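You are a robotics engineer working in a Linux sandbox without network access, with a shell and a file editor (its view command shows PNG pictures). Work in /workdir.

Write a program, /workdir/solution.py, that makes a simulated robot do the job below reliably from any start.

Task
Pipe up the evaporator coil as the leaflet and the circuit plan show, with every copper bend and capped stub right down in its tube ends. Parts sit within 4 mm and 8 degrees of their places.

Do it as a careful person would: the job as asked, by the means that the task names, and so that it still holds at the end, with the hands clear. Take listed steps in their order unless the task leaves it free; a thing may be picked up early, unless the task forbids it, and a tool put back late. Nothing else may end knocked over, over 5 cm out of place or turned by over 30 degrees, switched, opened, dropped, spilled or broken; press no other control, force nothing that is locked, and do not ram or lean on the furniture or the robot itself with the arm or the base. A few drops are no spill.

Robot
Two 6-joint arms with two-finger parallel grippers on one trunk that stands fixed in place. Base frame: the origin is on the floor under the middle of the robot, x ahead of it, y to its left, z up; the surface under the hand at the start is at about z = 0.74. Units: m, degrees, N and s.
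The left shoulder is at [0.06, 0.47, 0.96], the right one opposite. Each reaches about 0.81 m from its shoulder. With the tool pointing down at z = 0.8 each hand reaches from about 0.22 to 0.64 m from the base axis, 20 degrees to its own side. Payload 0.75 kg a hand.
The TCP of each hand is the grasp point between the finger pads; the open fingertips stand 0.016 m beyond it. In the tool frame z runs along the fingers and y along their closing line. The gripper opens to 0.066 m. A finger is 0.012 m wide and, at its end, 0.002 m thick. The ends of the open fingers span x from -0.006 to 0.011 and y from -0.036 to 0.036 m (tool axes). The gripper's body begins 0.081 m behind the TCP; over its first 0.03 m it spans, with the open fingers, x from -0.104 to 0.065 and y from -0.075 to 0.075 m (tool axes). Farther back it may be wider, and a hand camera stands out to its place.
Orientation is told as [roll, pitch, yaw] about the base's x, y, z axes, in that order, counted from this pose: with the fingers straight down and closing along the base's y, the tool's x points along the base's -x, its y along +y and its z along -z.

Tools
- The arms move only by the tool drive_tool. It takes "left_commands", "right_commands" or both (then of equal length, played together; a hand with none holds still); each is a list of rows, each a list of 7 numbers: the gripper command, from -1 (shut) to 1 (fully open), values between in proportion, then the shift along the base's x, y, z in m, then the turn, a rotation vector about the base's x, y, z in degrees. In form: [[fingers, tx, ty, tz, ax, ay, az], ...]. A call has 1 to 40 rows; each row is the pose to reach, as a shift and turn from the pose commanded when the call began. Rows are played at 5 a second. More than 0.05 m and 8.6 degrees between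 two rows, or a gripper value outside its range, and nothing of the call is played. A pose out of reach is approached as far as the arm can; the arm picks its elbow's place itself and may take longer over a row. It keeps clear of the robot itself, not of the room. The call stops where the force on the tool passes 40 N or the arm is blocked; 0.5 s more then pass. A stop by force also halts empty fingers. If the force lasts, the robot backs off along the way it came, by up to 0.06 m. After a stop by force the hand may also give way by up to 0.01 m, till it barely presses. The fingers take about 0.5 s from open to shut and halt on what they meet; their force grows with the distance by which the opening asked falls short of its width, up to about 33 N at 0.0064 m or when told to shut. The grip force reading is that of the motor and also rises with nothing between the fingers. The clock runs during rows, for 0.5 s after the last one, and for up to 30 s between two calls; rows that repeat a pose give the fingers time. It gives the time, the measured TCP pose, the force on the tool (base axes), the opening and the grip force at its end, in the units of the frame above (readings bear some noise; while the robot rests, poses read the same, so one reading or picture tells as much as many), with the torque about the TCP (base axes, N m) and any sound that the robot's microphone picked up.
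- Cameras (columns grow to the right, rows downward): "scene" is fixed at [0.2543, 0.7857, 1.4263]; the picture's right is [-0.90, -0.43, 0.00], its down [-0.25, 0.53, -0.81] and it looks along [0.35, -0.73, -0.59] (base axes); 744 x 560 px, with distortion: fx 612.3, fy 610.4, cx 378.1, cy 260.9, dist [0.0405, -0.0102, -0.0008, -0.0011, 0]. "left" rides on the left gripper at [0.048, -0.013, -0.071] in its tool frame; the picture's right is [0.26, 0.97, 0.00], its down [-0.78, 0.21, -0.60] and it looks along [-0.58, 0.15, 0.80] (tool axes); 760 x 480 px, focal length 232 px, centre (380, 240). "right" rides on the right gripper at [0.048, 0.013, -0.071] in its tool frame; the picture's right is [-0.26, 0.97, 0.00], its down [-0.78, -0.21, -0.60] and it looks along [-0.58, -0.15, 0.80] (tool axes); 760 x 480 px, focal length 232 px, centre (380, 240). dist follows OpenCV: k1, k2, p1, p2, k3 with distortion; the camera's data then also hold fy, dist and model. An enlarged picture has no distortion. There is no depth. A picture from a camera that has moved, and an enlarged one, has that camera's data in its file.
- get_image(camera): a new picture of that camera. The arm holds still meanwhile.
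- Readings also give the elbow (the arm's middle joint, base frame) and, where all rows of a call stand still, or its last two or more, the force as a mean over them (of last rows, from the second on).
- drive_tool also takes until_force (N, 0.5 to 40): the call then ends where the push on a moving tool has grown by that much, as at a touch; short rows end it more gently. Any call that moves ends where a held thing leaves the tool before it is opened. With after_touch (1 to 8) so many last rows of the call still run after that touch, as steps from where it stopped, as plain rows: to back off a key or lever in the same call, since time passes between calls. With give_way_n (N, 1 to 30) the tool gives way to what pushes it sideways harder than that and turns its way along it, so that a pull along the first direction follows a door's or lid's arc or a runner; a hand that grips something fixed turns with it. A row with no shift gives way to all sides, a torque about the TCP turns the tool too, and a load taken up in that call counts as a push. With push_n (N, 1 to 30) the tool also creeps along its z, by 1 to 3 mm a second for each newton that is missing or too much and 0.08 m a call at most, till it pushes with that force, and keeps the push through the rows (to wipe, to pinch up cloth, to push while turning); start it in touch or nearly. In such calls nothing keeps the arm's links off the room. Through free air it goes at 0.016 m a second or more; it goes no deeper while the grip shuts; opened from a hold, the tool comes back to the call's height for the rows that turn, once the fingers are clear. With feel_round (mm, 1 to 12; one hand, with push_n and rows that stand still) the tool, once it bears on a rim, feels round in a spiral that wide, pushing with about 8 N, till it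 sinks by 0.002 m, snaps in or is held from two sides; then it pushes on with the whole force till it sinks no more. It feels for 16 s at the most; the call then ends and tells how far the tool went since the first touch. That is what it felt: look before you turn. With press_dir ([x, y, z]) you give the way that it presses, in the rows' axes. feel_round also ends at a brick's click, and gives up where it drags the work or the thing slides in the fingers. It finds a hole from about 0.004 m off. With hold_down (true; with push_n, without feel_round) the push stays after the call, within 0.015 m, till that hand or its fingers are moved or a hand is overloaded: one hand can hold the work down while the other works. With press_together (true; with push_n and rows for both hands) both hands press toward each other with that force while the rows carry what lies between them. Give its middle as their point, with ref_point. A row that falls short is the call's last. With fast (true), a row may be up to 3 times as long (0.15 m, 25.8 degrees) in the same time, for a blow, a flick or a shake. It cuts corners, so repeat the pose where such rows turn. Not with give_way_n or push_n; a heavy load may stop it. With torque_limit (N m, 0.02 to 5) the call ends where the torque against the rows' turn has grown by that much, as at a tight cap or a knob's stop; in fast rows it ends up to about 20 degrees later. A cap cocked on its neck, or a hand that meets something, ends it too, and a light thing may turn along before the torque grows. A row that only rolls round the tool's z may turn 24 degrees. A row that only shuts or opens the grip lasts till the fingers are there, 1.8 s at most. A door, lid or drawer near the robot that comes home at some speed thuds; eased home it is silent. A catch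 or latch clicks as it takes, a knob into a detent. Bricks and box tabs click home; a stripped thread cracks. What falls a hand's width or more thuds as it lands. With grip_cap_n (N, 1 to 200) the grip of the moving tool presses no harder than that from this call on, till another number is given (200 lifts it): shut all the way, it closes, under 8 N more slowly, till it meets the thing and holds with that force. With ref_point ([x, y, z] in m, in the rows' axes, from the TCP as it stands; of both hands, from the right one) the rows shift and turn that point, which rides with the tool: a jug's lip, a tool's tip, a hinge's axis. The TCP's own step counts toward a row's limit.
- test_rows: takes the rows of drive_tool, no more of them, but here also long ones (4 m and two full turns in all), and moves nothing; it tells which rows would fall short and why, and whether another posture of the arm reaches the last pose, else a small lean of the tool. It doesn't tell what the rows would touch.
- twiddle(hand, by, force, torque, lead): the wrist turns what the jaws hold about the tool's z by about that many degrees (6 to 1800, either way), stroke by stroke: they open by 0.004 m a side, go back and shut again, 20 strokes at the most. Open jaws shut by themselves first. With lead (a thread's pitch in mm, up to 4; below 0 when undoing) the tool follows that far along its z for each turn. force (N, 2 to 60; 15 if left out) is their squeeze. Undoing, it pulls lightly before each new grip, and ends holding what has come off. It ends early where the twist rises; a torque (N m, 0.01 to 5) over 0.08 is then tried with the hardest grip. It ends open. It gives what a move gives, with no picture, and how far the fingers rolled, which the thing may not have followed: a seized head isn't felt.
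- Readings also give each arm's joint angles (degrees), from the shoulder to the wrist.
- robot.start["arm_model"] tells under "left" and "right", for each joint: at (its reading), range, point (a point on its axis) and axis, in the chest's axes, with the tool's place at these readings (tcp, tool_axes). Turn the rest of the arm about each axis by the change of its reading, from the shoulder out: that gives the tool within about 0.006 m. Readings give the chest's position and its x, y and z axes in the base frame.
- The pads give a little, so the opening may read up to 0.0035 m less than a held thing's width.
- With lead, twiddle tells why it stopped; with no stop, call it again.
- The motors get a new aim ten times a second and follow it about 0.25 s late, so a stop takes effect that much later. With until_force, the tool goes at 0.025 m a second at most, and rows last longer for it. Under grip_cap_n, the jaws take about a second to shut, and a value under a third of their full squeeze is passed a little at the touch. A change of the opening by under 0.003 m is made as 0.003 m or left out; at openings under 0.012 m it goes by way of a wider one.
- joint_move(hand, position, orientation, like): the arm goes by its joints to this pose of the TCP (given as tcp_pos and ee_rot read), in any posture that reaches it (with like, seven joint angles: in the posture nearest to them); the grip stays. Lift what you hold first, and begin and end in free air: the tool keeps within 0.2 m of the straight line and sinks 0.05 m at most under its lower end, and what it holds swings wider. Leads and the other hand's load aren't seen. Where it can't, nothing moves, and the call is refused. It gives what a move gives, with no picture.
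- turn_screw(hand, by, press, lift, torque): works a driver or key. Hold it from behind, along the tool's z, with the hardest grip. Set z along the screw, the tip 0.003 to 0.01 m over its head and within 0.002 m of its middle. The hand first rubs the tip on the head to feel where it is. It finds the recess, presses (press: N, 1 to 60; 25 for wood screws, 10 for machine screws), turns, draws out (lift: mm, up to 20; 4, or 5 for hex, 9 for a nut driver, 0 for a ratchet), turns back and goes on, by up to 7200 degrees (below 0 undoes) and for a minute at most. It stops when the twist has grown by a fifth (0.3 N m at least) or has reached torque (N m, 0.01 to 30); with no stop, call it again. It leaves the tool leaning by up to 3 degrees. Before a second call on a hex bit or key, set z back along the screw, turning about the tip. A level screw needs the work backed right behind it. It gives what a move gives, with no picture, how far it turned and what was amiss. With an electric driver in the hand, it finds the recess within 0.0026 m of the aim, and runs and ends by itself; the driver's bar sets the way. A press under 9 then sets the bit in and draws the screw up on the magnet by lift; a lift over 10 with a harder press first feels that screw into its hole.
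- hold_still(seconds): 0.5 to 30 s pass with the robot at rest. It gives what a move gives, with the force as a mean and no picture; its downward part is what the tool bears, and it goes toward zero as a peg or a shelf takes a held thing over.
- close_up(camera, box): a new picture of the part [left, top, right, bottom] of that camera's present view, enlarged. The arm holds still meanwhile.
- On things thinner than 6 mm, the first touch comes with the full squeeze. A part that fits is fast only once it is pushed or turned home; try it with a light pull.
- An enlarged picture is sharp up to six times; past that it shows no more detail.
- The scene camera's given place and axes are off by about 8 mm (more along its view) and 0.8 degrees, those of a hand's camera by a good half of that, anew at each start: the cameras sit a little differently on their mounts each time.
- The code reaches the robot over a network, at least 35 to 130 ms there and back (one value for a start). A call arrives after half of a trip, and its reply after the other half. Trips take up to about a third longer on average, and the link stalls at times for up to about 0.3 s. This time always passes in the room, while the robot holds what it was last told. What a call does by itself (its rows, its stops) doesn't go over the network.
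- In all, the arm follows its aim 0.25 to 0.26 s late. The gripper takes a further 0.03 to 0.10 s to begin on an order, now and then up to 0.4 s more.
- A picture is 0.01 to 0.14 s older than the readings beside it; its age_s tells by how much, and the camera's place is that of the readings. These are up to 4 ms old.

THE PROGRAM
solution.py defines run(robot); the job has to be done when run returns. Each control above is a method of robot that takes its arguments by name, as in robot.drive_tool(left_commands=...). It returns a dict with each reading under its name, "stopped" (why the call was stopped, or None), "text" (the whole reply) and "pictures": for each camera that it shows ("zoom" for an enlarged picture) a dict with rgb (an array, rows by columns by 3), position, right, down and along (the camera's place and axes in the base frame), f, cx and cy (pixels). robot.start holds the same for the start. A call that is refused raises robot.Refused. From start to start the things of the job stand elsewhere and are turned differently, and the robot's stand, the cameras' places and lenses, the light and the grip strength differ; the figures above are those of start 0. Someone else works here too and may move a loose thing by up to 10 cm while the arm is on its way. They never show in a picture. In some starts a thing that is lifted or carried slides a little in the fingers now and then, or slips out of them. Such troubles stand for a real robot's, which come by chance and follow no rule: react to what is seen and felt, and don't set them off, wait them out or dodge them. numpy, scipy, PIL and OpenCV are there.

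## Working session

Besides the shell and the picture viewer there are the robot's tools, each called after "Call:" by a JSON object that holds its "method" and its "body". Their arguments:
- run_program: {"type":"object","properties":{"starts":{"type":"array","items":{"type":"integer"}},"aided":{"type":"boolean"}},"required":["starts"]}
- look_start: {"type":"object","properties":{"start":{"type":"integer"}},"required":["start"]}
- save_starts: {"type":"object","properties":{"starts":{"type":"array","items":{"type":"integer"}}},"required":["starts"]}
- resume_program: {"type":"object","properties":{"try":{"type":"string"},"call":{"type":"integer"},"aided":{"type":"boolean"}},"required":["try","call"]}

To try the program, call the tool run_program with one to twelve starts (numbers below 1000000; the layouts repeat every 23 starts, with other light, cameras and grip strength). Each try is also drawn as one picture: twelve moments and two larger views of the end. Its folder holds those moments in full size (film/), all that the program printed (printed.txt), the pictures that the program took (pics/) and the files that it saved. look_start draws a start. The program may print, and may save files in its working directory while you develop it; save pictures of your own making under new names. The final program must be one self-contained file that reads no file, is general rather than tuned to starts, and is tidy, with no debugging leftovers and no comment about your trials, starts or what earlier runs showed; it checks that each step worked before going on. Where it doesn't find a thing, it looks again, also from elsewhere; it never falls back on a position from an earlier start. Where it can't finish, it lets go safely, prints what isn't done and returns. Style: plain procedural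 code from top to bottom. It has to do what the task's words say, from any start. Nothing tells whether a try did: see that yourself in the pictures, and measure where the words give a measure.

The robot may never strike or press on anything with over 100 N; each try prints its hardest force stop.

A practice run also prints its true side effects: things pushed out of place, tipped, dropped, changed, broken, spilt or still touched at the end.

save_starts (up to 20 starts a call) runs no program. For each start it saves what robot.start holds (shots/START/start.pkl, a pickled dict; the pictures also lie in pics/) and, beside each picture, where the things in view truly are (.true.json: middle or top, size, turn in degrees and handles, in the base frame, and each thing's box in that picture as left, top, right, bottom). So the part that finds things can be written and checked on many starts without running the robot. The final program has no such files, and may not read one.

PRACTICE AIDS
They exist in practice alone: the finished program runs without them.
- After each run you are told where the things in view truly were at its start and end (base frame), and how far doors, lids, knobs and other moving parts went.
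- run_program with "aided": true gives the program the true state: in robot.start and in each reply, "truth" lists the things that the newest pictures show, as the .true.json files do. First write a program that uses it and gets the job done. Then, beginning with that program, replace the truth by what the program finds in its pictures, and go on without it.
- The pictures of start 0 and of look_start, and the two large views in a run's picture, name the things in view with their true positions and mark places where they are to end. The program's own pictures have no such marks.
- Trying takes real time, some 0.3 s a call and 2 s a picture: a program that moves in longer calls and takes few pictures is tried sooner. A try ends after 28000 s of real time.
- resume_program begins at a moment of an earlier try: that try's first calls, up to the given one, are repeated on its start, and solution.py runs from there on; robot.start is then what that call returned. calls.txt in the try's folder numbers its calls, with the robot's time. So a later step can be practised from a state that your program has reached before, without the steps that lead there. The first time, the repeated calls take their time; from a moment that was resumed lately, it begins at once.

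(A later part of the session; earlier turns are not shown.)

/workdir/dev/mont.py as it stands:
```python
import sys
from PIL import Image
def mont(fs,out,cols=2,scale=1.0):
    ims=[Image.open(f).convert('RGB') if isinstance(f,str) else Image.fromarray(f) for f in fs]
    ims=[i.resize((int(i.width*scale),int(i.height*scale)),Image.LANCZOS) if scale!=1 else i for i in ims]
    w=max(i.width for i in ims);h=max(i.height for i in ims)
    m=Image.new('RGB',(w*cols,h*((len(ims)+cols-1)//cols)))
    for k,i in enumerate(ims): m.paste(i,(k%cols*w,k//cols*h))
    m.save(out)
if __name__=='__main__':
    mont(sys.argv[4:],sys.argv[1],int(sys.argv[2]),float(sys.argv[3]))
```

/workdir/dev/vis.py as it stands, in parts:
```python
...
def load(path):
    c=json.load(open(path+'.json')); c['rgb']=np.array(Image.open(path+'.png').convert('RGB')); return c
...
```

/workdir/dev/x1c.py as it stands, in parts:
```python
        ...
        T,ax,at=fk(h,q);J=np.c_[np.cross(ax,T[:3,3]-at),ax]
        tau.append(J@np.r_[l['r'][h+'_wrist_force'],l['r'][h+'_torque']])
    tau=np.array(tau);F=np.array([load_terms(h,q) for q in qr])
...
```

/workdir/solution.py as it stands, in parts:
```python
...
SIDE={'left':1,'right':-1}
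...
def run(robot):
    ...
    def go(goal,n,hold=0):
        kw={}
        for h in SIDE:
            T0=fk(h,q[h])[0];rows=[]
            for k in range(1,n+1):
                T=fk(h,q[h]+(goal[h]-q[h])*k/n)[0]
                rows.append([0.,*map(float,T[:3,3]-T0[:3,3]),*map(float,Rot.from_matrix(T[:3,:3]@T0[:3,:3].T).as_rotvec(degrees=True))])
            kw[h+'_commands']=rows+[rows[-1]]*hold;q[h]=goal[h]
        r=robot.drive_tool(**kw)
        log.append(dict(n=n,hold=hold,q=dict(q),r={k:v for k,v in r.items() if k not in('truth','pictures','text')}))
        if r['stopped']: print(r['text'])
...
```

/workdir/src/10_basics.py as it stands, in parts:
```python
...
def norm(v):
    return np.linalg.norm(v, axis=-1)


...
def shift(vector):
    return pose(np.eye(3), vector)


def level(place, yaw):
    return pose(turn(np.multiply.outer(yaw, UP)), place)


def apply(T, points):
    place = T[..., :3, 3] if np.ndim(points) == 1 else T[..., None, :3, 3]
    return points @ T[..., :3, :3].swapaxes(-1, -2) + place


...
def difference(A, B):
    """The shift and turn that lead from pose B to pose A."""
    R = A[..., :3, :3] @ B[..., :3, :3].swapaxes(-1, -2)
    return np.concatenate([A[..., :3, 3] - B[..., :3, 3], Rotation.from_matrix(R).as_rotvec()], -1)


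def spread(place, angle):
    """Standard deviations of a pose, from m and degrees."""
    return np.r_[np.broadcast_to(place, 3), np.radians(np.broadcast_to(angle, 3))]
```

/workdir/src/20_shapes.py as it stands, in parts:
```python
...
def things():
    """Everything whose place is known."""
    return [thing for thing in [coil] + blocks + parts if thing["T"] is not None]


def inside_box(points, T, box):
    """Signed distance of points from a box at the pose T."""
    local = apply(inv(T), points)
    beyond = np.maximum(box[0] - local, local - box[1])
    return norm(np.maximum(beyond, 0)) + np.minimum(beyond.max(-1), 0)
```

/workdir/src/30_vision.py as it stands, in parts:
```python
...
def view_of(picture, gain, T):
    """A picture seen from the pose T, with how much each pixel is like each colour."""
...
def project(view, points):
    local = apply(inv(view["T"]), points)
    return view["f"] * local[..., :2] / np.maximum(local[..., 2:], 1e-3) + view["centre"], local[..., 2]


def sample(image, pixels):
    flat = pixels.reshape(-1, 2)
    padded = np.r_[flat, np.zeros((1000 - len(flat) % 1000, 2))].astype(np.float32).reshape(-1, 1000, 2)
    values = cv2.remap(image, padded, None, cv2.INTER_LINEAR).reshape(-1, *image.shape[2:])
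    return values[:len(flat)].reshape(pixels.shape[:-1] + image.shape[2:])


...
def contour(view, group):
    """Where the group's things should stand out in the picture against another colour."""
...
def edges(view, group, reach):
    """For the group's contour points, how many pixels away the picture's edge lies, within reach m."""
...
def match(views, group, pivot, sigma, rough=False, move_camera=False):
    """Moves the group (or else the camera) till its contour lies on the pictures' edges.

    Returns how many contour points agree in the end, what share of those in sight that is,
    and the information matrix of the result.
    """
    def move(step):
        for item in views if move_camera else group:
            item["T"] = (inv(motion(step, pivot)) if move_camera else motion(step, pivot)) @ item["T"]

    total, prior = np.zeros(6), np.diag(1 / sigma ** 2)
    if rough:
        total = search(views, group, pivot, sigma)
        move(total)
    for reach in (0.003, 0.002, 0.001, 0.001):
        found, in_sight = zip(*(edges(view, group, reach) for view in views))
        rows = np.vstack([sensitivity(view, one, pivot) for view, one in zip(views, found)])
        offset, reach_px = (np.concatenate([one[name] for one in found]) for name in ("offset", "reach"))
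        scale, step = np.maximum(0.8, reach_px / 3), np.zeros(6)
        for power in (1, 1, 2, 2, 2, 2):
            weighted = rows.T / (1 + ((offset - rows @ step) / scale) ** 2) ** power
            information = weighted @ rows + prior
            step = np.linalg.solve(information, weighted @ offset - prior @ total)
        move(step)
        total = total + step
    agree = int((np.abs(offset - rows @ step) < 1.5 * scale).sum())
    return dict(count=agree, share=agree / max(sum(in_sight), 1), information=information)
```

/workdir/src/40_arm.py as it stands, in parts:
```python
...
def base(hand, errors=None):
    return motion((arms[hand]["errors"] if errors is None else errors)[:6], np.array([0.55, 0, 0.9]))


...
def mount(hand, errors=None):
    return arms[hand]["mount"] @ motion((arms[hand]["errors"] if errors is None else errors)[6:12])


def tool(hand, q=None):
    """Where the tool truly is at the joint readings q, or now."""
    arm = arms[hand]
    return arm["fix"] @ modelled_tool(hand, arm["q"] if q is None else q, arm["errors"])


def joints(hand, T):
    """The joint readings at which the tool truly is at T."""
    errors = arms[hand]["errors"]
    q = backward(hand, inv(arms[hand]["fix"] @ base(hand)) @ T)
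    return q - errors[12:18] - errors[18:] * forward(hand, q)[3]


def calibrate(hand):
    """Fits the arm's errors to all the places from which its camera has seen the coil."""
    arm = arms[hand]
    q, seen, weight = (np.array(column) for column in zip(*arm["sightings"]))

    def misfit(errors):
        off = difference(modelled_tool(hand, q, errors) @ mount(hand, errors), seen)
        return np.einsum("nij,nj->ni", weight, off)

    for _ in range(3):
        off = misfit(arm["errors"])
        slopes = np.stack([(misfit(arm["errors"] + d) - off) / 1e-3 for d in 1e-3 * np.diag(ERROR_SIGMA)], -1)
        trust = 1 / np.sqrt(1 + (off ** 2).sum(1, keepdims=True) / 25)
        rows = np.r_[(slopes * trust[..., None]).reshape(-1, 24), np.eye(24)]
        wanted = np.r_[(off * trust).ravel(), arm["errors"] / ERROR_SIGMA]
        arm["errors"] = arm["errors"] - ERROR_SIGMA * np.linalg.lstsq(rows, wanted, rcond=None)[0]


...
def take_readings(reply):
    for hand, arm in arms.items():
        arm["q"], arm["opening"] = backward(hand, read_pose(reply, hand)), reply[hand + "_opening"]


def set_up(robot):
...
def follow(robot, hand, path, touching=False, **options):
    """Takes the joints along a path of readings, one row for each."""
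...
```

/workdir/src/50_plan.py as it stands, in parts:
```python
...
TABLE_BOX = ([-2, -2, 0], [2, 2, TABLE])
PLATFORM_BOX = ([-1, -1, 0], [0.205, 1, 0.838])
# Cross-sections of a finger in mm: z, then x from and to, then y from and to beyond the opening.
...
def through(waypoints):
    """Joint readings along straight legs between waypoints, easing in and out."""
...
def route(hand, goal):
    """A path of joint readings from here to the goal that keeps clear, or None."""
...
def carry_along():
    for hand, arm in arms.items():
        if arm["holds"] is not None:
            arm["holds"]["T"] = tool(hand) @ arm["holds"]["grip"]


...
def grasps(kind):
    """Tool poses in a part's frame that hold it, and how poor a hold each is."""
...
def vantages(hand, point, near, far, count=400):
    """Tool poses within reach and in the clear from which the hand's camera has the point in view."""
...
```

```bash
cd /workdir; sed -i 's/\[0.205, 1, 0.838\]/[0.175, 1, 0.838]/' src/50_plan.py; cat > src/60_look.py <<'E'
# ---------------------------------------------------------------- finding things

READING_SIGMA = spread(0.0004, 0.12)


def camera_pose(camera):
    return tool(camera) @ mount(camera) if camera in arms else cameras[camera]["T"]


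def photo(robot, camera, at=None, size=0.2):
    """A view from a camera; with at, an enlarged one that is about size m high there."""
    whole = cameras[camera]["picture"]
    if at is None:
        reply = robot.get_image(camera=camera)
    else:
        lens = dict(T=camera_pose(camera), f=whole["f"], centre=np.array([whole["cx"], whole["cy"]]))
        pixel, depth = project(lens, at)
        full = np.array(whole["rgb"].shape[1::-1])
        half = full / 2 * np.clip(size * whole["f"] / max(depth, 0.01) / full[1], 1 / 6, 1)
        middle = pixel.clip(half, full - half)
        reply = robot.close_up(camera=camera, box=[int(x) for x in (*(middle - half), *(middle + half))])
    take_readings(reply)
    return view_of(reply["pictures"][camera if at is None else "zoom"], cameras[camera]["gain"], camera_pose(camera))


def merit(result):
    """Contour points that agree, less half of those that are in sight and don't."""
    return result["count"] * (1.5 - 0.5 / max(result["share"], 0.05))


def landmarks():
    return [coil] + [part for part in parts if part.get("seated")]


def align_from_afar(view, sigma):
    """Finds a camera's pose from a rough one, trying the grid's neighbouring fits too."""
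    pivot, fine = coil["T"][:3, 3], spread(0.005, 1.5)
    best = match([view], landmarks(), pivot, sigma, rough=True, move_camera=True)
    for _ in range(3):
        start = view["T"]
        for row, column in ((1, 0), (-1, 0), (0, 1), (0, -1)):
            trial = dict(view, T=shift(coil["T"][:3, :3] @ [row * PITCH, column * PITCH, 0]) @ start)
            result = match([trial], landmarks(), pivot, fine, rough=True, move_camera=True)
            if merit(result) > merit(best) + 10:
                best, view["T"] = result, trial["T"]
        if view["T"] is start:
            break
    return match([view], landmarks(), pivot, fine, move_camera=True)


def look(robot, hand, at=None, size=0.2, learn=True):
    """A view from a hand's camera, whose pose is set right by the coil where that is in sight."""
    arm, view = arms[hand], photo(robot, hand, at, size)
    expected, known = view["T"], len(arm["sightings"])
    if known < 4:
        pivot, result = coil["T"][:3, 3], align_from_afar(view, spread(0.012 if known else 0.025, 2.5))
    else:
        pivot = tool(hand)[:3, 3]
        result = match([view], landmarks(), pivot, spread(0.002, 0.5), move_camera=True)
    view["sure"] = result["count"] > 60 and result["share"] > 0.45
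    if not view["sure"]:
        view["T"] = expected
        return view
    if learn and at is None and result["count"] > 120:
        lever = np.eye(6)
        lever[:3, 3:] = np.cross(view["T"][:3, 3] - pivot, np.eye(3))
        cover = 2 * lever @ inv(result["information"]) @ lever.T + np.diag(READING_SIGMA ** 2)
        arm["sightings"].append((arm["q"], view["T"], inv(np.linalg.cholesky(cover))))
        calibrate(hand)
    arm["fix"] = view["T"] @ inv(camera_pose(hand)) @ arm["fix"]
    carry_along()
    return view


def from_above(view, colour, height):
    """How much each spot of a level plane is like the colour, on a 2.5 mm grid, and the spots."""
    x, y = np.meshgrid(np.arange(0.1, 0.95, 0.0025), np.arange(-0.8, 0.8, 0.0025), indexing="ij")
    spots = np.stack([x, y, np.full_like(x, height)], -1)
    return sample(view["like"][colour], project(view, spots)[0]), spots


def best_place(plan, spots, draw_pattern, yaws):
    """The level pose at which a pattern, drawn for each yaw, correlates best with a plan view."""
    best = (-np.inf, None)
    for yaw in yaws:
        score = cv2.filter2D(plan, -1, draw_pattern(level(np.zeros(3), yaw)), borderType=cv2.BORDER_CONSTANT)
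        if score.max() > best[0]:
            best = score.max(), level(spots.reshape(-1, 3)[score.argmax()], yaw)
    return best


def stamp(T, points, weights):
    pattern = np.zeros((201, 201), np.float32)
    np.add.at(pattern, tuple(np.round(apply(T, points)[:, :2] / 0.0025).astype(int).T + 100), weights)
    return pattern


def find_coil(view):
    """Sets the coil where its grid of tube ends shows; tells whether its outline then fits."""
    plan, spots = from_above(view, "copper", MOUTH - 0.006)
    plan = cv2.GaussianBlur(plan, (0, 0), 1.8) - cv2.GaussianBlur(plan, (0, 0), 7)
    plan[(spots[..., 0] > 0.8) | (np.abs(spots[..., 1]) > 0.5)] = 0
    T = best_place(plan, spots, lambda T: stamp(T, GRID.reshape(-1, 3), 1), np.radians(np.arange(-30, 30)))[1]
    coil["T"] = shift(0.006 * UP) @ T
    given = view["T"]
    result = align_from_afar(view, spread(0.008, 1))
    moved = given @ inv(view["T"]) @ coil["T"]
    placed = level(np.r_[moved[:2, 3], MOUTH], np.arctan2(moved[1, 0], moved[0, 0]))
    coil["T"], view["T"] = placed, placed @ inv(coil["T"]) @ view["T"]
    return result["count"] > 80 and result["share"] > 0.35


def on_table(points):
    """Whether points lie over the part of the table that is in front of the leaflet."""
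    local = apply(inv(coil["T"]), points)
    return (local[..., 0] < 0.21) & (np.abs(local[..., 1]) < 0.72) & (points[..., 0] > 0.12)


def with_bends(block):
    return [block] + [part for part in parts if part.get("block") is block]


def fit_block(views, block, sigma, rough=False):
    return match(views, with_bends(block), block["T"][:3, 3], sigma, rough)


def spot_block(views, side):
    """The rough pose of a block on that side of the coil (1 for left), or None."""
    plan = 0
    for view in views:
        wood, spots = from_above(view, "wood", TABLE + 0.02)
        plan = np.maximum(plan, wood)
    plan *= on_table(spots) & (side * apply(inv(coil["T"]), spots)[..., 1] > 0) & (
        inside_box(spots, coil["T"], COIL_BOX) > 0)
    x, y = np.meshgrid(np.arange(-0.066, 0.067, 0.002), np.arange(-0.16, 0.161, 0.002))
    points = np.c_[x.ravel(), y.ravel(), 0 * x.ravel()]
    within = (np.abs(points) < BLOCK_BOX[1]).all(1)
    score, T = best_place(plan, spots, lambda T: stamp(T, points, (2 * within - 1) / within.sum()),
                          np.radians(np.arange(0, 180, 3)))
    return shift(-0.02 * UP) @ T if score > 0.3 else None


def fill_block(views, block):
    """Finds out which bend, if any, stands in each pair of the block's holes."""
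    def standing(kinds):
        parts[:] = [part for part in parts if part.get("block") is not block]
        parts.extend(dict(kind=kind, T=block["T"] @ slot, block=block, sunk_to=TABLE + 0.021)
                     for kind, slot in zip(kinds, BLOCK_SLOTS) if kind)
        total = 0
        for view in views if any(kinds) else []:
            found, in_sight = edges(view, with_bends(block)[1:], 0.002)
            total += 2 * (np.abs(found["offset"]) < found["reach"]).sum() - in_sight
        return total

    kinds = ["short"] * len(BLOCK_SLOTS)
    for _ in range(2):
        for k in range(len(kinds)):
            kinds[k] = max((None, "short", "long"), key=lambda kind: standing(kinds[:k] + [kind] + kinds[k + 1:]))
        standing(kinds)
        fit_block(views, block, spread([0.004, 0.004, 0.001], [0.2, 0.2, 1.5]))


def ray_to(view, pixels, height):
    rays = np.c_[(pixels - view["centre"]) / view["f"], np.ones(len(pixels))] @ view["T"][:3, :3].T
    return view["T"][:3, 3] + rays * ((height - view["T"][2, 3]) / np.minimum(rays[:, 2], -1e-3))[:, None]


def spot_stubs(views):
    """Adds the stubs that stand on the table and weren't known."""
    for view in views:
        for kind in ("red", "blue"):
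            _, _, stats, middles = cv2.connectedComponentsWithStats((view["like"][kind] > 0.5).astype(np.uint8))
            for place in ray_to(view, middles[1:][stats[1:, cv2.CC_STAT_AREA] > 25], TABLE + 0.05):
                known = [part["T"][:2, 3] for part in parts if part["kind"] == kind and part["T"] is not None]
                if on_table(place) and all(norm(place[:2] - other) > 0.025 for other in known):
                    part = dict(kind=kind, T=shift(place - 0.05 * UP))
                    result = match(views, [part], place, spread([0.005, 0.005, 0.001], 0.3), rough=True)
                    if result["count"] > 20 and result["share"] > 0.4:
                        parts.append(part)


def new_vantage(robot, hand, point, near, far, used):
    """Moves the hand to see the point, in a posture unlike the used ones."""
    T = vantages(hand, point, near, far)
    if len(T):
        q = joints(hand, T)
        novelty = np.min([norm(q - other) for other in used], 0) if used else T[:, 2, 3] * 5 - norm(q[:, 3:6:2])
        for k in np.argsort(-novelty)[len(T) // 8 if used else 0:][:5]:
            if travel(robot, hand, T[k]):
                used.append(q[k])
                return True
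    return False


def park(robot, hand):
    return travel(robot, hand, tool(hand, np.radians([0, -30, 115, 0, 70, 0])))


def survey(robot):
    """Finds the coil, calibrates both arms on it and finds the blocks and parts."""
    scene = view_of(cameras["scene"]["picture"], cameras["scene"]["gain"], cameras["scene"]["T"])
    found = find_coil(scene)
    cameras["scene"]["T"] = scene["T"]
    for hand in SIDE:
        park(robot, hand)
    for hand, side in SIDE.items():
        views, used = [], []
        while len(arms[hand]["sightings"]) < 6 and len(used) < 12:
            near, far = (0.2, 0.32) if arms[hand]["sightings"] else (0.3, 0.4)
            if not new_vantage(robot, hand, apply(coil["T"], [0, 0.07 * side, 0]), near, far, used):
                break
            look(robot, hand)
        used = []
        for spot in ([0, 0.35 * side, -0.1], [-0.2, 0.25 * side, -0.1]):
            if new_vantage(robot, hand, apply(coil["T"], spot), 0.33, 0.42, []):
                views.append(look(robot, hand))
        T = spot_block(views, side)
        if T is not None:
            blocks.append(dict(kind="block", T=T))
            fit_block(views, blocks[-1], spread([0.008, 0.008, 0.001], [0.2, 0.2, 3]), rough=True)
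            fill_block(views, blocks[-1])
        spot_stubs(views)
        park(robot, hand)


E
cat > dev/debug.py <<'E'
# ---- development only
import pickle as _pickle, time as _time
np.set_printoptions(precision=2,suppress=True,linewidth=200)
_t0=_time.time();_st=dict(n=0,calls=0,truth=None,time=0)
_logf=open('log.txt','w')
def log(*a):
    print('[%d c%d t%.0f r%.0f]'%(_st['n'],_st['calls'],_st['time'],_time.time()-_t0),*a,file=_logf,flush=True)
MM=np.r_[[1e3]*3,[57.3]*3]
def overlay(view,group=None,k=1.5):
    im=cv2.resize(view['image'].clip(0,255).astype(np.uint8),None,fx=k,fy=k,interpolation=cv2.INTER_CUBIC)
    group=group or things()
    for u in contour(view,group)['pixels']: cv2.circle(im,tuple(np.round((u+.5)*k-.5).astype(int)),1,(255,0,255),-1)
    f,_=edges(view,group,0.001)
    for u in f['pixels'][np.abs(f['offset'])<1.3]: cv2.circle(im,tuple(np.round((u+.5)*k-.5).astype(int)),1,(0,255,0),-1)
    return im
def state(): return dict(coil=coil,blocks=blocks,parts=parts,arms=arms,gains={c:(v['gain'],v['T']) for c,v in cameras.items()})
def snap(name,views,group=None,**extra):
    ims=[overlay(v,group) for v in views];H=max(i.shape[0] for i in ims)
    cv2.imwrite('v%04d_%s.jpg'%(_st['calls'],name),np.hstack([np.pad(i,((0,H-i.shape[0]),(0,0),(0,0))) for i in ims])[...,::-1])
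    _pickle.dump(dict(state(),views=[{k:x for k,x in v.items() if k not in('image','like')} for v in views],group=group,**extra),open('s%04d_%s.pkl'%(_st['calls'],name),'wb'))
class _Robot:
    def __init__(s,r): s.r=r;s.start=r.start;s.Refused=r.Refused
    def __getattr__(s,name):
        def call(**kw):
            r=getattr(s.r,name)(**kw);_st['calls']+=1;_st['time']=r.get('time',_st['time']);_st['last']=r
            if r.get('truth'): _st['truth']=r['truth']
            if r.get('stopped') or name not in('drive_tool','get_image','close_up'): log(name,'STOP' if r.get('stopped') else '',r['text'][:400].replace('\n',' | '))
            elif name=='drive_tool' and any(w in r['text'] for w in('sound','short','thud','click')): log('TEXT',r['text'][:900].replace('\n',' | '))
            return r
        return call
_photo=photo
def photo(robot,camera,at=None,size=0.2):
    v=_photo(robot,camera,at,size);v['file']='%03d_%s'%(_st['calls'],camera if at is None else 'zoom');v['camera']=camera;return v
_match=match
def match(views,group,pivot,sigma,rough=False,move_camera=False):
    item=views[0] if move_camera else group[0];T=item['T']
    r=_match(views,group,pivot,sigma,rough,move_camera)
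    M=item['T']@inv(T);d=np.r_[apply(M,pivot)-pivot,difference(M,np.eye(4))[3:]]
    log('  match',views[0].get('camera') if move_camera else group[0]['kind'],len(views),'rough' if rough else '',r['count'],'%.2f'%r['share'],d*MM,'sd',np.sqrt(np.diag(inv(r['information'])))*MM)
    return r
_travel=travel
def travel(robot,hand,goal):
    t=_time.process_time();ok=_travel(robot,hand,goal)
    log('travel',hand,ok,goal[:3,3]*1e3,'q',np.degrees(arms[hand]['q']).round(),'err',difference(tool(hand),goal)*MM,'cpu %.1f'%(_time.process_time()-t));return ok
_move=move
def move(robot,hand,goal,*a,**kw):
    d=difference(goal,tool(hand));s=_move(robot,hand,goal,*a,**kw)
    log('  move',hand,d*MM,'err',difference(tool(hand),goal)*MM,'F',_st['last'][hand+'_wrist_force'],'open',arms[hand]['opening'],s or '');return s
def show_truth():
    for t in _st['truth'] or []:
        if 'bend' in t['name'] or 'stub' in t['name']: log('   truth',t['name'],t['centre'],t['yaw'],t['tilt'],t['foot_top_z'])
_run=run
def run(robot):
    _run(_Robot(robot));log('end')
E
cat > dev/build.py <<'E'
import sys,glob
src=''.join(open(f).read() for f in sorted(glob.glob('/workdir/src/[0-9]*.py')))
mode=sys.argv[1] if len(sys.argv)>1 else 'dev'
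open('/workdir/dev/core.py','w').write(src+('\ndef run(robot): pass\n' if 'def run(' not in src else ''))
for f in sys.argv[2:]: src+='\n'+open(f).read()
if mode=='dev': src+='\n'+open('/workdir/dev/debug.py').read()
open('/workdir/solution.py','w').write(src.rstrip()+'\n')
E
cat > dev/e1.py <<'E'
def run(robot):
    set_up(robot)
    survey(robot)
    for h in SIDE: log(h,arms[h]['errors'][:12]*np.r_[MM,MM],np.degrees(arms[h]['errors'][12:]))
    for p in blocks+parts:
        h='left' if p['T'][1,3]>0 else 'right'
        print(p['kind'],(apply(inv(base(h)),p['T'][:3,3])*1e3).round())
    snap('survey',[photo(robot,'scene')])
E
python3 dev/build.py dev dev/e1.py; cat > dev/t1.py <<'E'
import sys,pickle,time; sys.path.insert(0,'dev')
from core import *
import core
from mont import mont
np.set_printoptions(precision=3,suppress=True,linewidth=200)
class R: pass
out=[]
for i in range(12):
    R.start=pickle.load(open(f'shots/{i}/start.pkl','rb'));set_up(R);t=time.time()
    v=view_of(cameras["scene"]["picture"], cameras["scene"]["gain"], cameras["scene"]["T"])
    ok=find_coil(v);r=match([v],[coil],coil['T'][:3,3],spread(.002,.5),move_camera=True)
    print(i,ok,coil['T'][:3,3],r['count'],round(r['share'],2),round(time.time()-t,1),[route(h,tool(h,np.radians([0, -30, 115, 0, 70, 0]))) is not None for h in SIDE],[len(vantages(h,coil['T'][:3,3],.3,.4)) for h in SIDE])
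    im=v['image'].clip(0,255).astype(np.uint8)
    for u in contour(v,[coil])['pixels']: im[int(u[1]+.5),int(u[0]+.5)]=(0,255,0)
    u=project(v,coil['T'][:3,3])[0].astype(int);out.append(im[max(u[1]-140,0):u[1]+140,max(u[0]-180,0):u[0]+180])
print(tool('left',np.radians([0, -30, 115, 0, 70, 0])))
t=time.time();print([len(grasps(k)[0]) for k in ('short','long','red')],time.time()-t)
mont(out,'pics/a.png',4,1.0)
E
python3 dev/t1.py
```

```text
0 True [ 0.565 -0.019  0.865] 1524 0.96 1.5 [True, True] [96, 114]
1 True [ 0.591 -0.069  0.865] 1453 0.96 1.5 [True, True] [80, 113]
2 True [ 0.572 -0.04   0.865] 1173 0.66 1.5 [True, True] [69, 124]
3 True [ 0.522 -0.042  0.865] 1191 0.75 1.6 [True, True] [105, 143]
4 True [0.552 0.054 0.865] 1631 0.93 1.6 [True, True] [122, 104]
5 True [0.554 0.106 0.865] 984 0.75 2.3 [True, True] [127, 83]
6 True [ 0.612 -0.058  0.865] 1576 0.96 1.5 [True, True] [77, 118]
7 True [ 0.595 -0.061  0.865] 1590 0.98 1.6 [True, True] [72, 126]
8 True [ 0.581 -0.101  0.865] 1646 0.97 1.6 [True, True] [76, 152]
9 True [ 0.554 -0.088  0.865] 1714 0.97 1.6 [True, True] [79, 153]
10 True [ 0.551 -0.135  0.865] 1750 0.98 1.5 [True, True] [82, 171]
11 True [ 0.547 -0.054  0.865] 1645 0.98 1.5 [True, True] [84, 147]
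[[-0.906  0.     0.423  0.345]
 [ 0.     1.     0.     0.47 ]
 [-0.423  0.    -0.906  1.095]
 [ 0.     0.     0.     1.   ]]
[10734, 11875, 3592] 0.6129238605499268
```

View /workdir/pics/a.png

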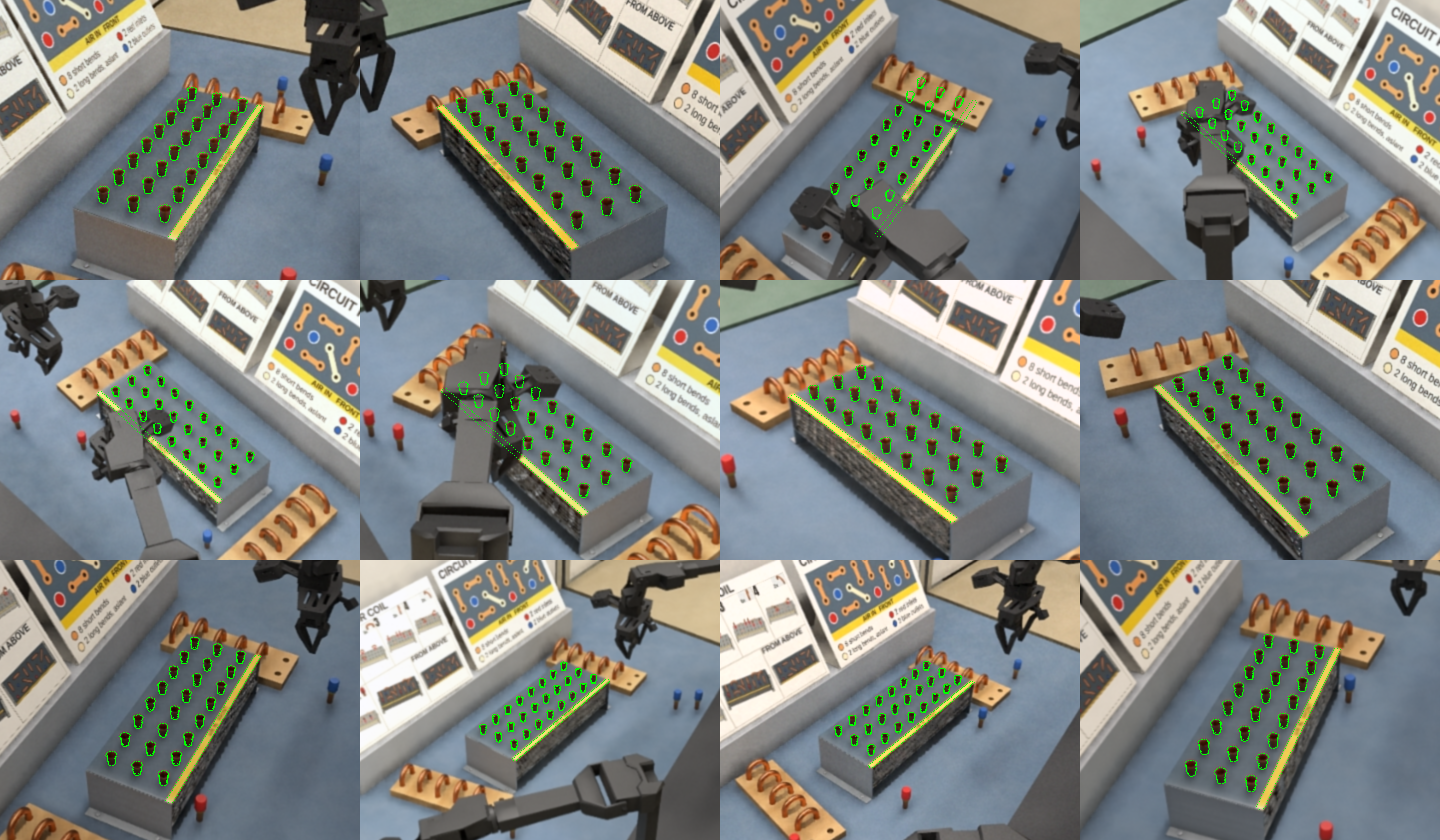

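```bash
cd /workdir; python3 - <<'E'
s=open('src/60_look.py').read()
a=s.index('def find_coil');b=s.index('def on_table')
s=s[:a]+'''def spot_coil(view):
    """Sets the coil where its grid of tube ends shows; returns how much of its outline then fits."""
    plan, spots = from_above(view, "copper", MOUTH - 0.006)
    plan = cv2.GaussianBlur(plan, (0, 0), 1.8) - cv2.GaussianBlur(plan, (0, 0), 7)
    plan[(spots[..., 0] > 0.8) | (np.abs(spots[..., 1]) > 0.5)] = 0
    T = best_place(plan, spots, lambda T: stamp(T, GRID.reshape(-1, 3), 1), np.radians(np.arange(-30, 30)))[1]
    coil["T"], given = shift(0.006 * UP) @ T, view["T"]
    result = align_from_afar(view, spread(0.008, 1))
    moved = given @ inv(view["T"]) @ coil["T"]
    placed = level(np.r_[moved[:2, 3], MOUTH], np.arctan2(moved[1, 0], moved[0, 0]))
    coil["T"], view["T"] = placed, placed @ inv(coil["T"]) @ view["T"]
    return result["share"] * min(1, result["count"] / 600)


def find_coil(robot):
    """Finds the coil with the scene camera, swinging the arms aside if they hide it."""
    tries = []
    for swing in (None, -55, 45, 0):
        for hand, side in SIDE.items() if swing is not None else []:
            follow(robot, hand, through([arms[hand]["q"], PARKED + np.radians([swing * side, 0, 0, 0, 0, 0])]))
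        view = photo(robot, "scene")
        tries.append((spot_coil(view), coil["T"], view["T"]))
        if tries[-1][0] > 0.9:
            break
    share, coil["T"], cameras["scene"]["T"] = max(tries, key=lambda one: one[0])
    return share > 0.4


'''+s[b:]
s=s.replace('''tool(hand, np.radians([0, -30, 115, 0, 70, 0])))''','tool(hand, PARKED))')
s=s.replace('''    scene = view_of(cameras["scene"]["picture"], cameras["scene"]["gain"], cameras["scene"]["T"])
    found = find_coil(scene)
    cameras["scene"]["T"] = scene["T"]
''','''    find_coil(robot)
''')
s=s.replace('READING_SIGMA = ','PARKED = np.radians([0, -30, 115, 0, 70, 0])\nREADING_SIGMA = ')
s=s.replace("        used = []\n        for spot in","        for spot in")
open('src/60_look.py','w').write(s)
s=open('dev/debug.py').read()
s=s.replace("_run=run\n","""_look=look
def look(robot,hand,*a,**kw):
    v=_look(robot,hand,*a,**kw);log('look',hand,v['sure'],len(arms[hand]['sightings']),'fix',difference(tool(hand),inv(arms[hand]['fix'])@tool(hand))*MM)
    if _st.get('all',True): snap('look',[v])
    return v
_run=run
""")
open('dev/debug.py','w').write(s)
E
python3 dev/build.py dev dev/e1.py
```

```text
(no output)
```

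Call:
{"method": "run_program", "body": {"starts": [0,2,3,5], "aided": true}}

```text
start 0: the program crashed; ended at 0 s after 1 calls; force stops 0; side effects: none; picture: runs/008_start0/film.png
truly, at the start (base frame, m): short return bend middle [0.483, 0.272, 0.776], turned -84.0 degrees; short return bend middle [0.533, 0.277, 0.776], turned -84.0 degrees; short return bend middle [0.583, 0.282, 0.776], turned -84.0 degrees; short return bend middle [0.633, 0.287, 0.776], turned -84.0 degrees; short return bend middle [0.682, 0.293, 0.776], turned -84.0 degrees; red inlet stub middle [0.364, 0.354, 0.771], turned 62.0 degrees; red inlet stub middle [0.324, 0.131, 0.771], turned -39.0 degrees; short return bend middle [0.462, -0.356, 0.776], turned -90.0 degrees; short return bend middle [0.512, -0.356, 0.776], turned -90.0 degrees; short return bend middle [0.562, -0.356, 0.776], turned -90.0 degrees; long crossover bend middle [0.612, -0.356, 0.782], turned -90.0 degrees; long crossover bend middle [0.662, -0.357, 0.782], turned -90.0 degrees; blue outlet stub middle [0.333, -0.183, 0.771], turned 46.0 degrees; blue outlet stub middle [0.481, -0.45, 0.771], turned -138.0 degrees; drilled bend block middle [0.558, 0.28, 0.75], turned -84.0 degrees
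truly, at the end (base frame, m): short return bend middle [0.483, 0.272, 0.776], turned -84.0 degrees; short return bend middle [0.533, 0.277, 0.776], turned -84.0 degrees; short return bend middle [0.583, 0.282, 0.776], turned -84.0 degrees; short return bend middle [0.633, 0.287, 0.776], turned -84.0 degrees; short return bend middle [0.682, 0.293, 0.776], turned -84.0 degrees; red inlet stub middle [0.364, 0.354, 0.771], turned 62.0 degrees; red inlet stub middle [0.324, 0.131, 0.771], turned -39.0 degrees; short return bend middle [0.462, -0.356, 0.776], turned -90.0 degrees; short return bend middle [0.512, -0.356, 0.776], turned -90.0 degrees; short return bend middle [0.562, -0.356, 0.776], turned -90.0 degrees; long crossover bend middle [0.612, -0.356, 0.782], turned -90.0 degrees; long crossover bend middle [0.662, -0.357, 0.782], turned -90.0 degrees; blue outlet stub middle [0.333, -0.183, 0.771], turned 46.0 degrees; blue outlet stub middle [0.481, -0.45, 0.771], turned -138.0 degrees; drilled bend block middle [0.558, 0.28, 0.75], turned -84.0 degrees
Traceback (most recent call last):
  File "solution.py", line 1100, in run
    _run(_Robot(robot));log('end')
    ~~~~^^^^^^^^^^^^^^^
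  File "solution.py", line 1035, in run
    survey(robot)
    ~~~~~~^^^^^^^
  File "solution.py", line 1010, in survey
    find_coil(robot)
    ~~~~~~~~~^^^^^^^
  File "solution.py", line 914, in find_coil
    view = photo(robot, "scene")
  File "solution.py", line 1074, in photo
    v=_photo(robot,camera,at,size);v['file']='%03d_%s'%(_st['calls'],camera if at is None else 'zoom');v['camera']=camera;return v
  File "solution.py", line 818, in photo
    take_readings(reply)
    ~~~~~~~~~~~~~^^^^^^^
  File "solution.py", line 499, in take_readings
    arm["q"], arm["opening"] = backward(hand, read_pose(reply, hand)), reply[hand + "_opening"]
                                              ~~~~~~~~~^^^^^^^^^^^^^
  File "solution.py", line 493, in read_pose
    axes = Rotation.from_euler("xyz", reply[hand + "_ee_rot"], degrees=True).as_matrix() @ TOOL_DOWN
                                      ~~~~~^^^^^^^^^^^^^^^^^^
KeyError: 'left_ee_rot'

start 2: the program crashed; ended at 0 s after 1 calls; force stops 0; side effects: none; picture: runs/008_start2/film.png
truly, at the start (base frame, m): short return bend middle [0.552, 0.376, 0.776], turned -99.0 degrees; short return bend middle [0.602, 0.368, 0.776], turned -99.0 degrees; short return bend middle [0.651, 0.36, 0.776], turned -99.0 degrees; short return bend middle [0.7, 0.352, 0.776], turned -99.0 degrees; short return bend middle [0.75, 0.343, 0.776], turned -99.0 degrees; red inlet stub middle [0.38, 0.456, 0.771], turned -91.0 degrees; red inlet stub middle [0.386, 0.388, 0.771], turned -155.0 degrees; short return bend middle [0.532, -0.298, 0.776], turned -88.0 degrees; short return bend middle [0.582, -0.296, 0.776], turned -88.0 degrees; short return bend middle [0.632, -0.294, 0.776], turned -88.0 degrees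; long crossover bend middle [0.682, -0.292, 0.782], turned -88.0 degrees; long crossover bend middle [0.732, -0.29, 0.782], turned -88.0 degrees; blue outlet stub middle [0.347, -0.153, 0.771], turned -138.0 degrees; blue outlet stub middle [0.336, -0.322, 0.771], turned 156.0 degrees; drilled bend block middle [0.626, 0.364, 0.75], turned -99.0 degrees
truly, at the end (base frame, m): short return bend middle [0.552, 0.376, 0.776], turned -99.0 degrees; short return bend middle [0.602, 0.368, 0.776], turned -99.0 degrees; short return bend middle [0.651, 0.36, 0.776], turned -99.0 degrees; short return bend middle [0.7, 0.352, 0.776], turned -99.0 degrees; short return bend middle [0.75, 0.343, 0.776], turned -99.0 degrees; red inlet stub middle [0.38, 0.456, 0.771], turned -91.0 degrees; red inlet stub middle [0.386, 0.388, 0.771], turned -155.0 degrees; short return bend middle [0.532, -0.298, 0.776], turned -88.0 degrees; short return bend middle [0.582, -0.296, 0.776], turned -88.0 degrees; short return bend middle [0.632, -0.294, 0.776], turned -88.0 degrees; long crossover bend middle [0.682, -0.292, 0.782], turned -88.0 degrees; long crossover bend middle [0.732, -0.29, 0.782], turned -88.0 degrees; blue outlet stub middle [0.347, -0.153, 0.771], turned -138.0 degrees; blue outlet stub middle [0.336, -0.322, 0.771], turned 156.0 degrees; drilled bend block middle [0.626, 0.364, 0.75], turned -99.0 degrees
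Traceback (most recent call last):
  File "solution.py", line 1100, in run
    _run(_Robot(robot));log('end')
    ~~~~^^^^^^^^^^^^^^^
  File "solution.py", line 1035, in run
    survey(robot)
    ~~~~~~^^^^^^^
  File "solution.py", line 1010, in survey
    find_coil(robot)
    ~~~~~~~~~^^^^^^^
  File "solution.py", line 914, in find_coil
    view = photo(robot, "scene")
  File "solution.py", line 1074, in photo
    v=_photo(robot,camera,at,size);v['file']='%03d_%s'%(_st['calls'],camera if at is None else 'zoom');v['camera']=camera;return v
  File "solution.py", line 818, in photo
    take_readings(reply)
    ~~~~~~~~~~~~~^^^^^^^
  File "solution.py", line 499, in take_readings
    arm["q"], arm["opening"] = backward(hand, read_pose(reply, hand)), reply[hand + "_opening"]
                                              ~~~~~~~~~^^^^^^^^^^^^^
  File "solution.py", line 493, in read_pose
    axes = Rotation.from_euler("xyz", reply[hand + "_ee_rot"], degrees=True).as_matrix() @ TOOL_DOWN
                                      ~~~~~^^^^^^^^^^^^^^^^^^
KeyError: 'left_ee_rot'

start 3: the program crashed; ended at 0 s after 1 calls; force stops 0; side effects: none; picture: runs/008_start3/film.png
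truly, at the start (base frame, m): short return bend middle [0.547, 0.309, 0.776], turned -109.0 degrees; short return bend middle [0.594, 0.293, 0.776], turned -109.0 degrees; short return bend middle [0.642, 0.277, 0.776], turned -109.0 degrees; short return bend middle [0.689, 0.261, 0.776], turned -109.0 degrees; short return bend middle [0.737, 0.245, 0.776], turned -109.0 degrees; red inlet stub middle [0.266, 0.203, 0.771], turned 59.0 degrees; red inlet stub middle [0.413, 0.215, 0.771], turned -68.0 degrees; short return bend middle [0.496, -0.398, 0.776], turned -88.0 degrees; short return bend middle [0.546, -0.396, 0.776], turned -88.0 degrees; short return bend middle [0.596, -0.394, 0.776], turned -88.0 degrees; long crossover bend middle [0.646, -0.392, 0.782], turned -88.0 degrees; long crossover bend middle [0.696, -0.39, 0.782], turned -88.0 degrees; blue outlet stub middle [0.393, -0.312, 0.771], turned -84.0 degrees; blue outlet stub middle [0.267, -0.331, 0.771], turned 88.0 degrees; blue buffer capacitor middle [0.527, 0.954, 0.768], turned -95.0 degrees; drilled bend block middle [0.571, -0.395, 0.75], turned -88.0 degrees
truly, at the end (base frame, m): short return bend middle [0.547, 0.309, 0.776], turned -109.0 degrees; short return bend middle [0.594, 0.293, 0.776], turned -109.0 degrees; short return bend middle [0.642, 0.277, 0.776], turned -109.0 degrees; short return bend middle [0.689, 0.261, 0.776], turned -109.0 degrees; short return bend middle [0.737, 0.245, 0.776], turned -109.0 degrees; red inlet stub middle [0.266, 0.203, 0.771], turned 59.0 degrees; red inlet stub middle [0.413, 0.215, 0.771], turned -68.0 degrees; short return bend middle [0.496, -0.398, 0.776], turned -88.0 degrees; short return bend middle [0.546, -0.396,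 0.776], turned -88.0 degrees; short return bend middle [0.596, -0.394, 0.776], turned -88.0 degrees; long crossover bend middle [0.646, -0.392, 0.782], turned -88.0 degrees; long crossover bend middle [0.696, -0.39, 0.782], turned -88.0 degrees; blue outlet stub middle [0.393, -0.312, 0.771], turned -84.0 degrees; blue outlet stub middle [0.267, -0.331, 0.771], turned 88.0 degrees; blue buffer capacitor middle [0.527, 0.954, 0.768], turned -95.0 degrees; drilled bend block middle [0.571, -0.395, 0.75], turned -88.0 degrees
Traceback (most recent call last):
  File "solution.py", line 1100, in run
    _run(_Robot(robot));log('end')
    ~~~~^^^^^^^^^^^^^^^
  File "solution.py", line 1035, in run
    survey(robot)
    ~~~~~~^^^^^^^
  File "solution.py", line 1010, in survey
    find_coil(robot)
    ~~~~~~~~~^^^^^^^
  File "solution.py", line 914, in find_coil
    view = photo(robot, "scene")
  File "solution.py", line 1074, in photo
    v=_photo(robot,camera,at,size);v['file']='%03d_%s'%(_st['calls'],camera if at is None else 'zoom');v['camera']=camera;return v
  File "solution.py", line 818, in photo
    take_readings(reply)
    ~~~~~~~~~~~~~^^^^^^^
  File "solution.py", line 499, in take_readings
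    arm["q"], arm["opening"] = backward(hand, read_pose(reply, hand)), reply[hand + "_opening"]
                                              ~~~~~~~~~^^^^^^^^^^^^^
  File "solution.py", line 493, in read_pose
    axes = Rotation.from_euler("xyz", reply[hand + "_ee_rot"], degrees=True).as_matrix() @ TOOL_DOWN
                                      ~~~~~^^^^^^^^^^^^^^^^^^
KeyError: 'left_ee_rot'

start 5: the program crashed; ended at 0 s after 1 calls; force stops 0; side effects: none; picture: runs/008_start5/film.png
truly, at the start (base frame, m): short return bend middle [0.469, 0.444, 0.776], turned -63.0 degrees; short return bend middle [0.513, 0.468, 0.776], turned -63.0 degrees; short return bend middle [0.558, 0.491, 0.776], turned -63.0 degrees; short return bend middle [0.602, 0.514, 0.776], turned -63.0 degrees; short return bend middle [0.646, 0.537, 0.776], turned -63.0 degrees; red inlet stub middle [0.335, 0.313, 0.771], turned -74.0 degrees; red inlet stub middle [0.301, 0.381, 0.771], turned 142.0 degrees; short return bend middle [0.497, -0.198, 0.776], turned -80.0 degrees; short return bend middle [0.547, -0.19, 0.776], turned -80.0 degrees; short return bend middle [0.596, -0.181, 0.776], turned -80.0 degrees; long crossover bend middle [0.645, -0.173, 0.782], turned -80.0 degrees; long crossover bend middle [0.694, -0.164, 0.782], turned -80.0 degrees; blue outlet stub middle [0.417, -0.201, 0.771], turned -90.0 degrees; blue outlet stub middle [0.543, -0.327, 0.771], turned -74.0 degrees; drilled bend block middle [0.571, -0.185, 0.75], turned -80.0 degrees
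truly, at the end (base frame, m): short return bend middle [0.469, 0.444, 0.776], turned -63.0 degrees; short return bend middle [0.513, 0.468, 0.776], turned -63.0 degrees; short return bend middle [0.558, 0.491, 0.776], turned -63.0 degrees; short return bend middle [0.602, 0.514, 0.776], turned -63.0 degrees; short return bend middle [0.646, 0.537, 0.776], turned -63.0 degrees; red inlet stub middle [0.335, 0.313, 0.771], turned -74.0 degrees; red inlet stub middle [0.301, 0.381, 0.771], turned 142.0 degrees; short return bend middle [0.497, -0.198, 0.776], turned -80.0 degrees; short return bend middle [0.547, -0.19, 0.776], turned -80.0 degrees; short return bend middle [0.596, -0.181, 0.776], turned -80.0 degrees; long crossover bend middle [0.645, -0.173, 0.782], turned -80.0 degrees; long crossover bend middle [0.694, -0.164, 0.782], turned -80.0 degrees; blue outlet stub middle [0.417, -0.201, 0.771], turned -90.0 degrees; blue outlet stub middle [0.543, -0.327, 0.771], turned -74.0 degrees; drilled bend block middle [0.571, -0.185, 0.75], turned -80.0 degrees
Traceback (most recent call last):
  File "solution.py", line 1100, in run
    _run(_Robot(robot));log('end')
    ~~~~^^^^^^^^^^^^^^^
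  File "solution.py", line 1035, in run
    survey(robot)
    ~~~~~~^^^^^^^
  File "solution.py", line 1010, in survey
    find_coil(robot)
    ~~~~~~~~~^^^^^^^
  File "solution.py", line 914, in find_coil
    view = photo(robot, "scene")
  File "solution.py", line 1074, in photo
    v=_photo(robot,camera,at,size);v['file']='%03d_%s'%(_st['calls'],camera if at is None else 'zoom');v['camera']=camera;return v
  File "solution.py", line 818, in photo
    take_readings(reply)
    ~~~~~~~~~~~~~^^^^^^^
  File "solution.py", line 499, in take_readings
    arm["q"], arm["opening"] = backward(hand, read_pose(reply, hand)), reply[hand + "_opening"]
                                              ~~~~~~~~~^^^^^^^^^^^^^
  File "solution.py", line 493, in read_pose
    axes = Rotation.from_euler("xyz", reply[hand + "_ee_rot"], degrees=True).as_matrix() @ TOOL_DOWN
                                      ~~~~~^^^^^^^^^^^^^^^^^^
KeyError: 'left_ee_rot'
```

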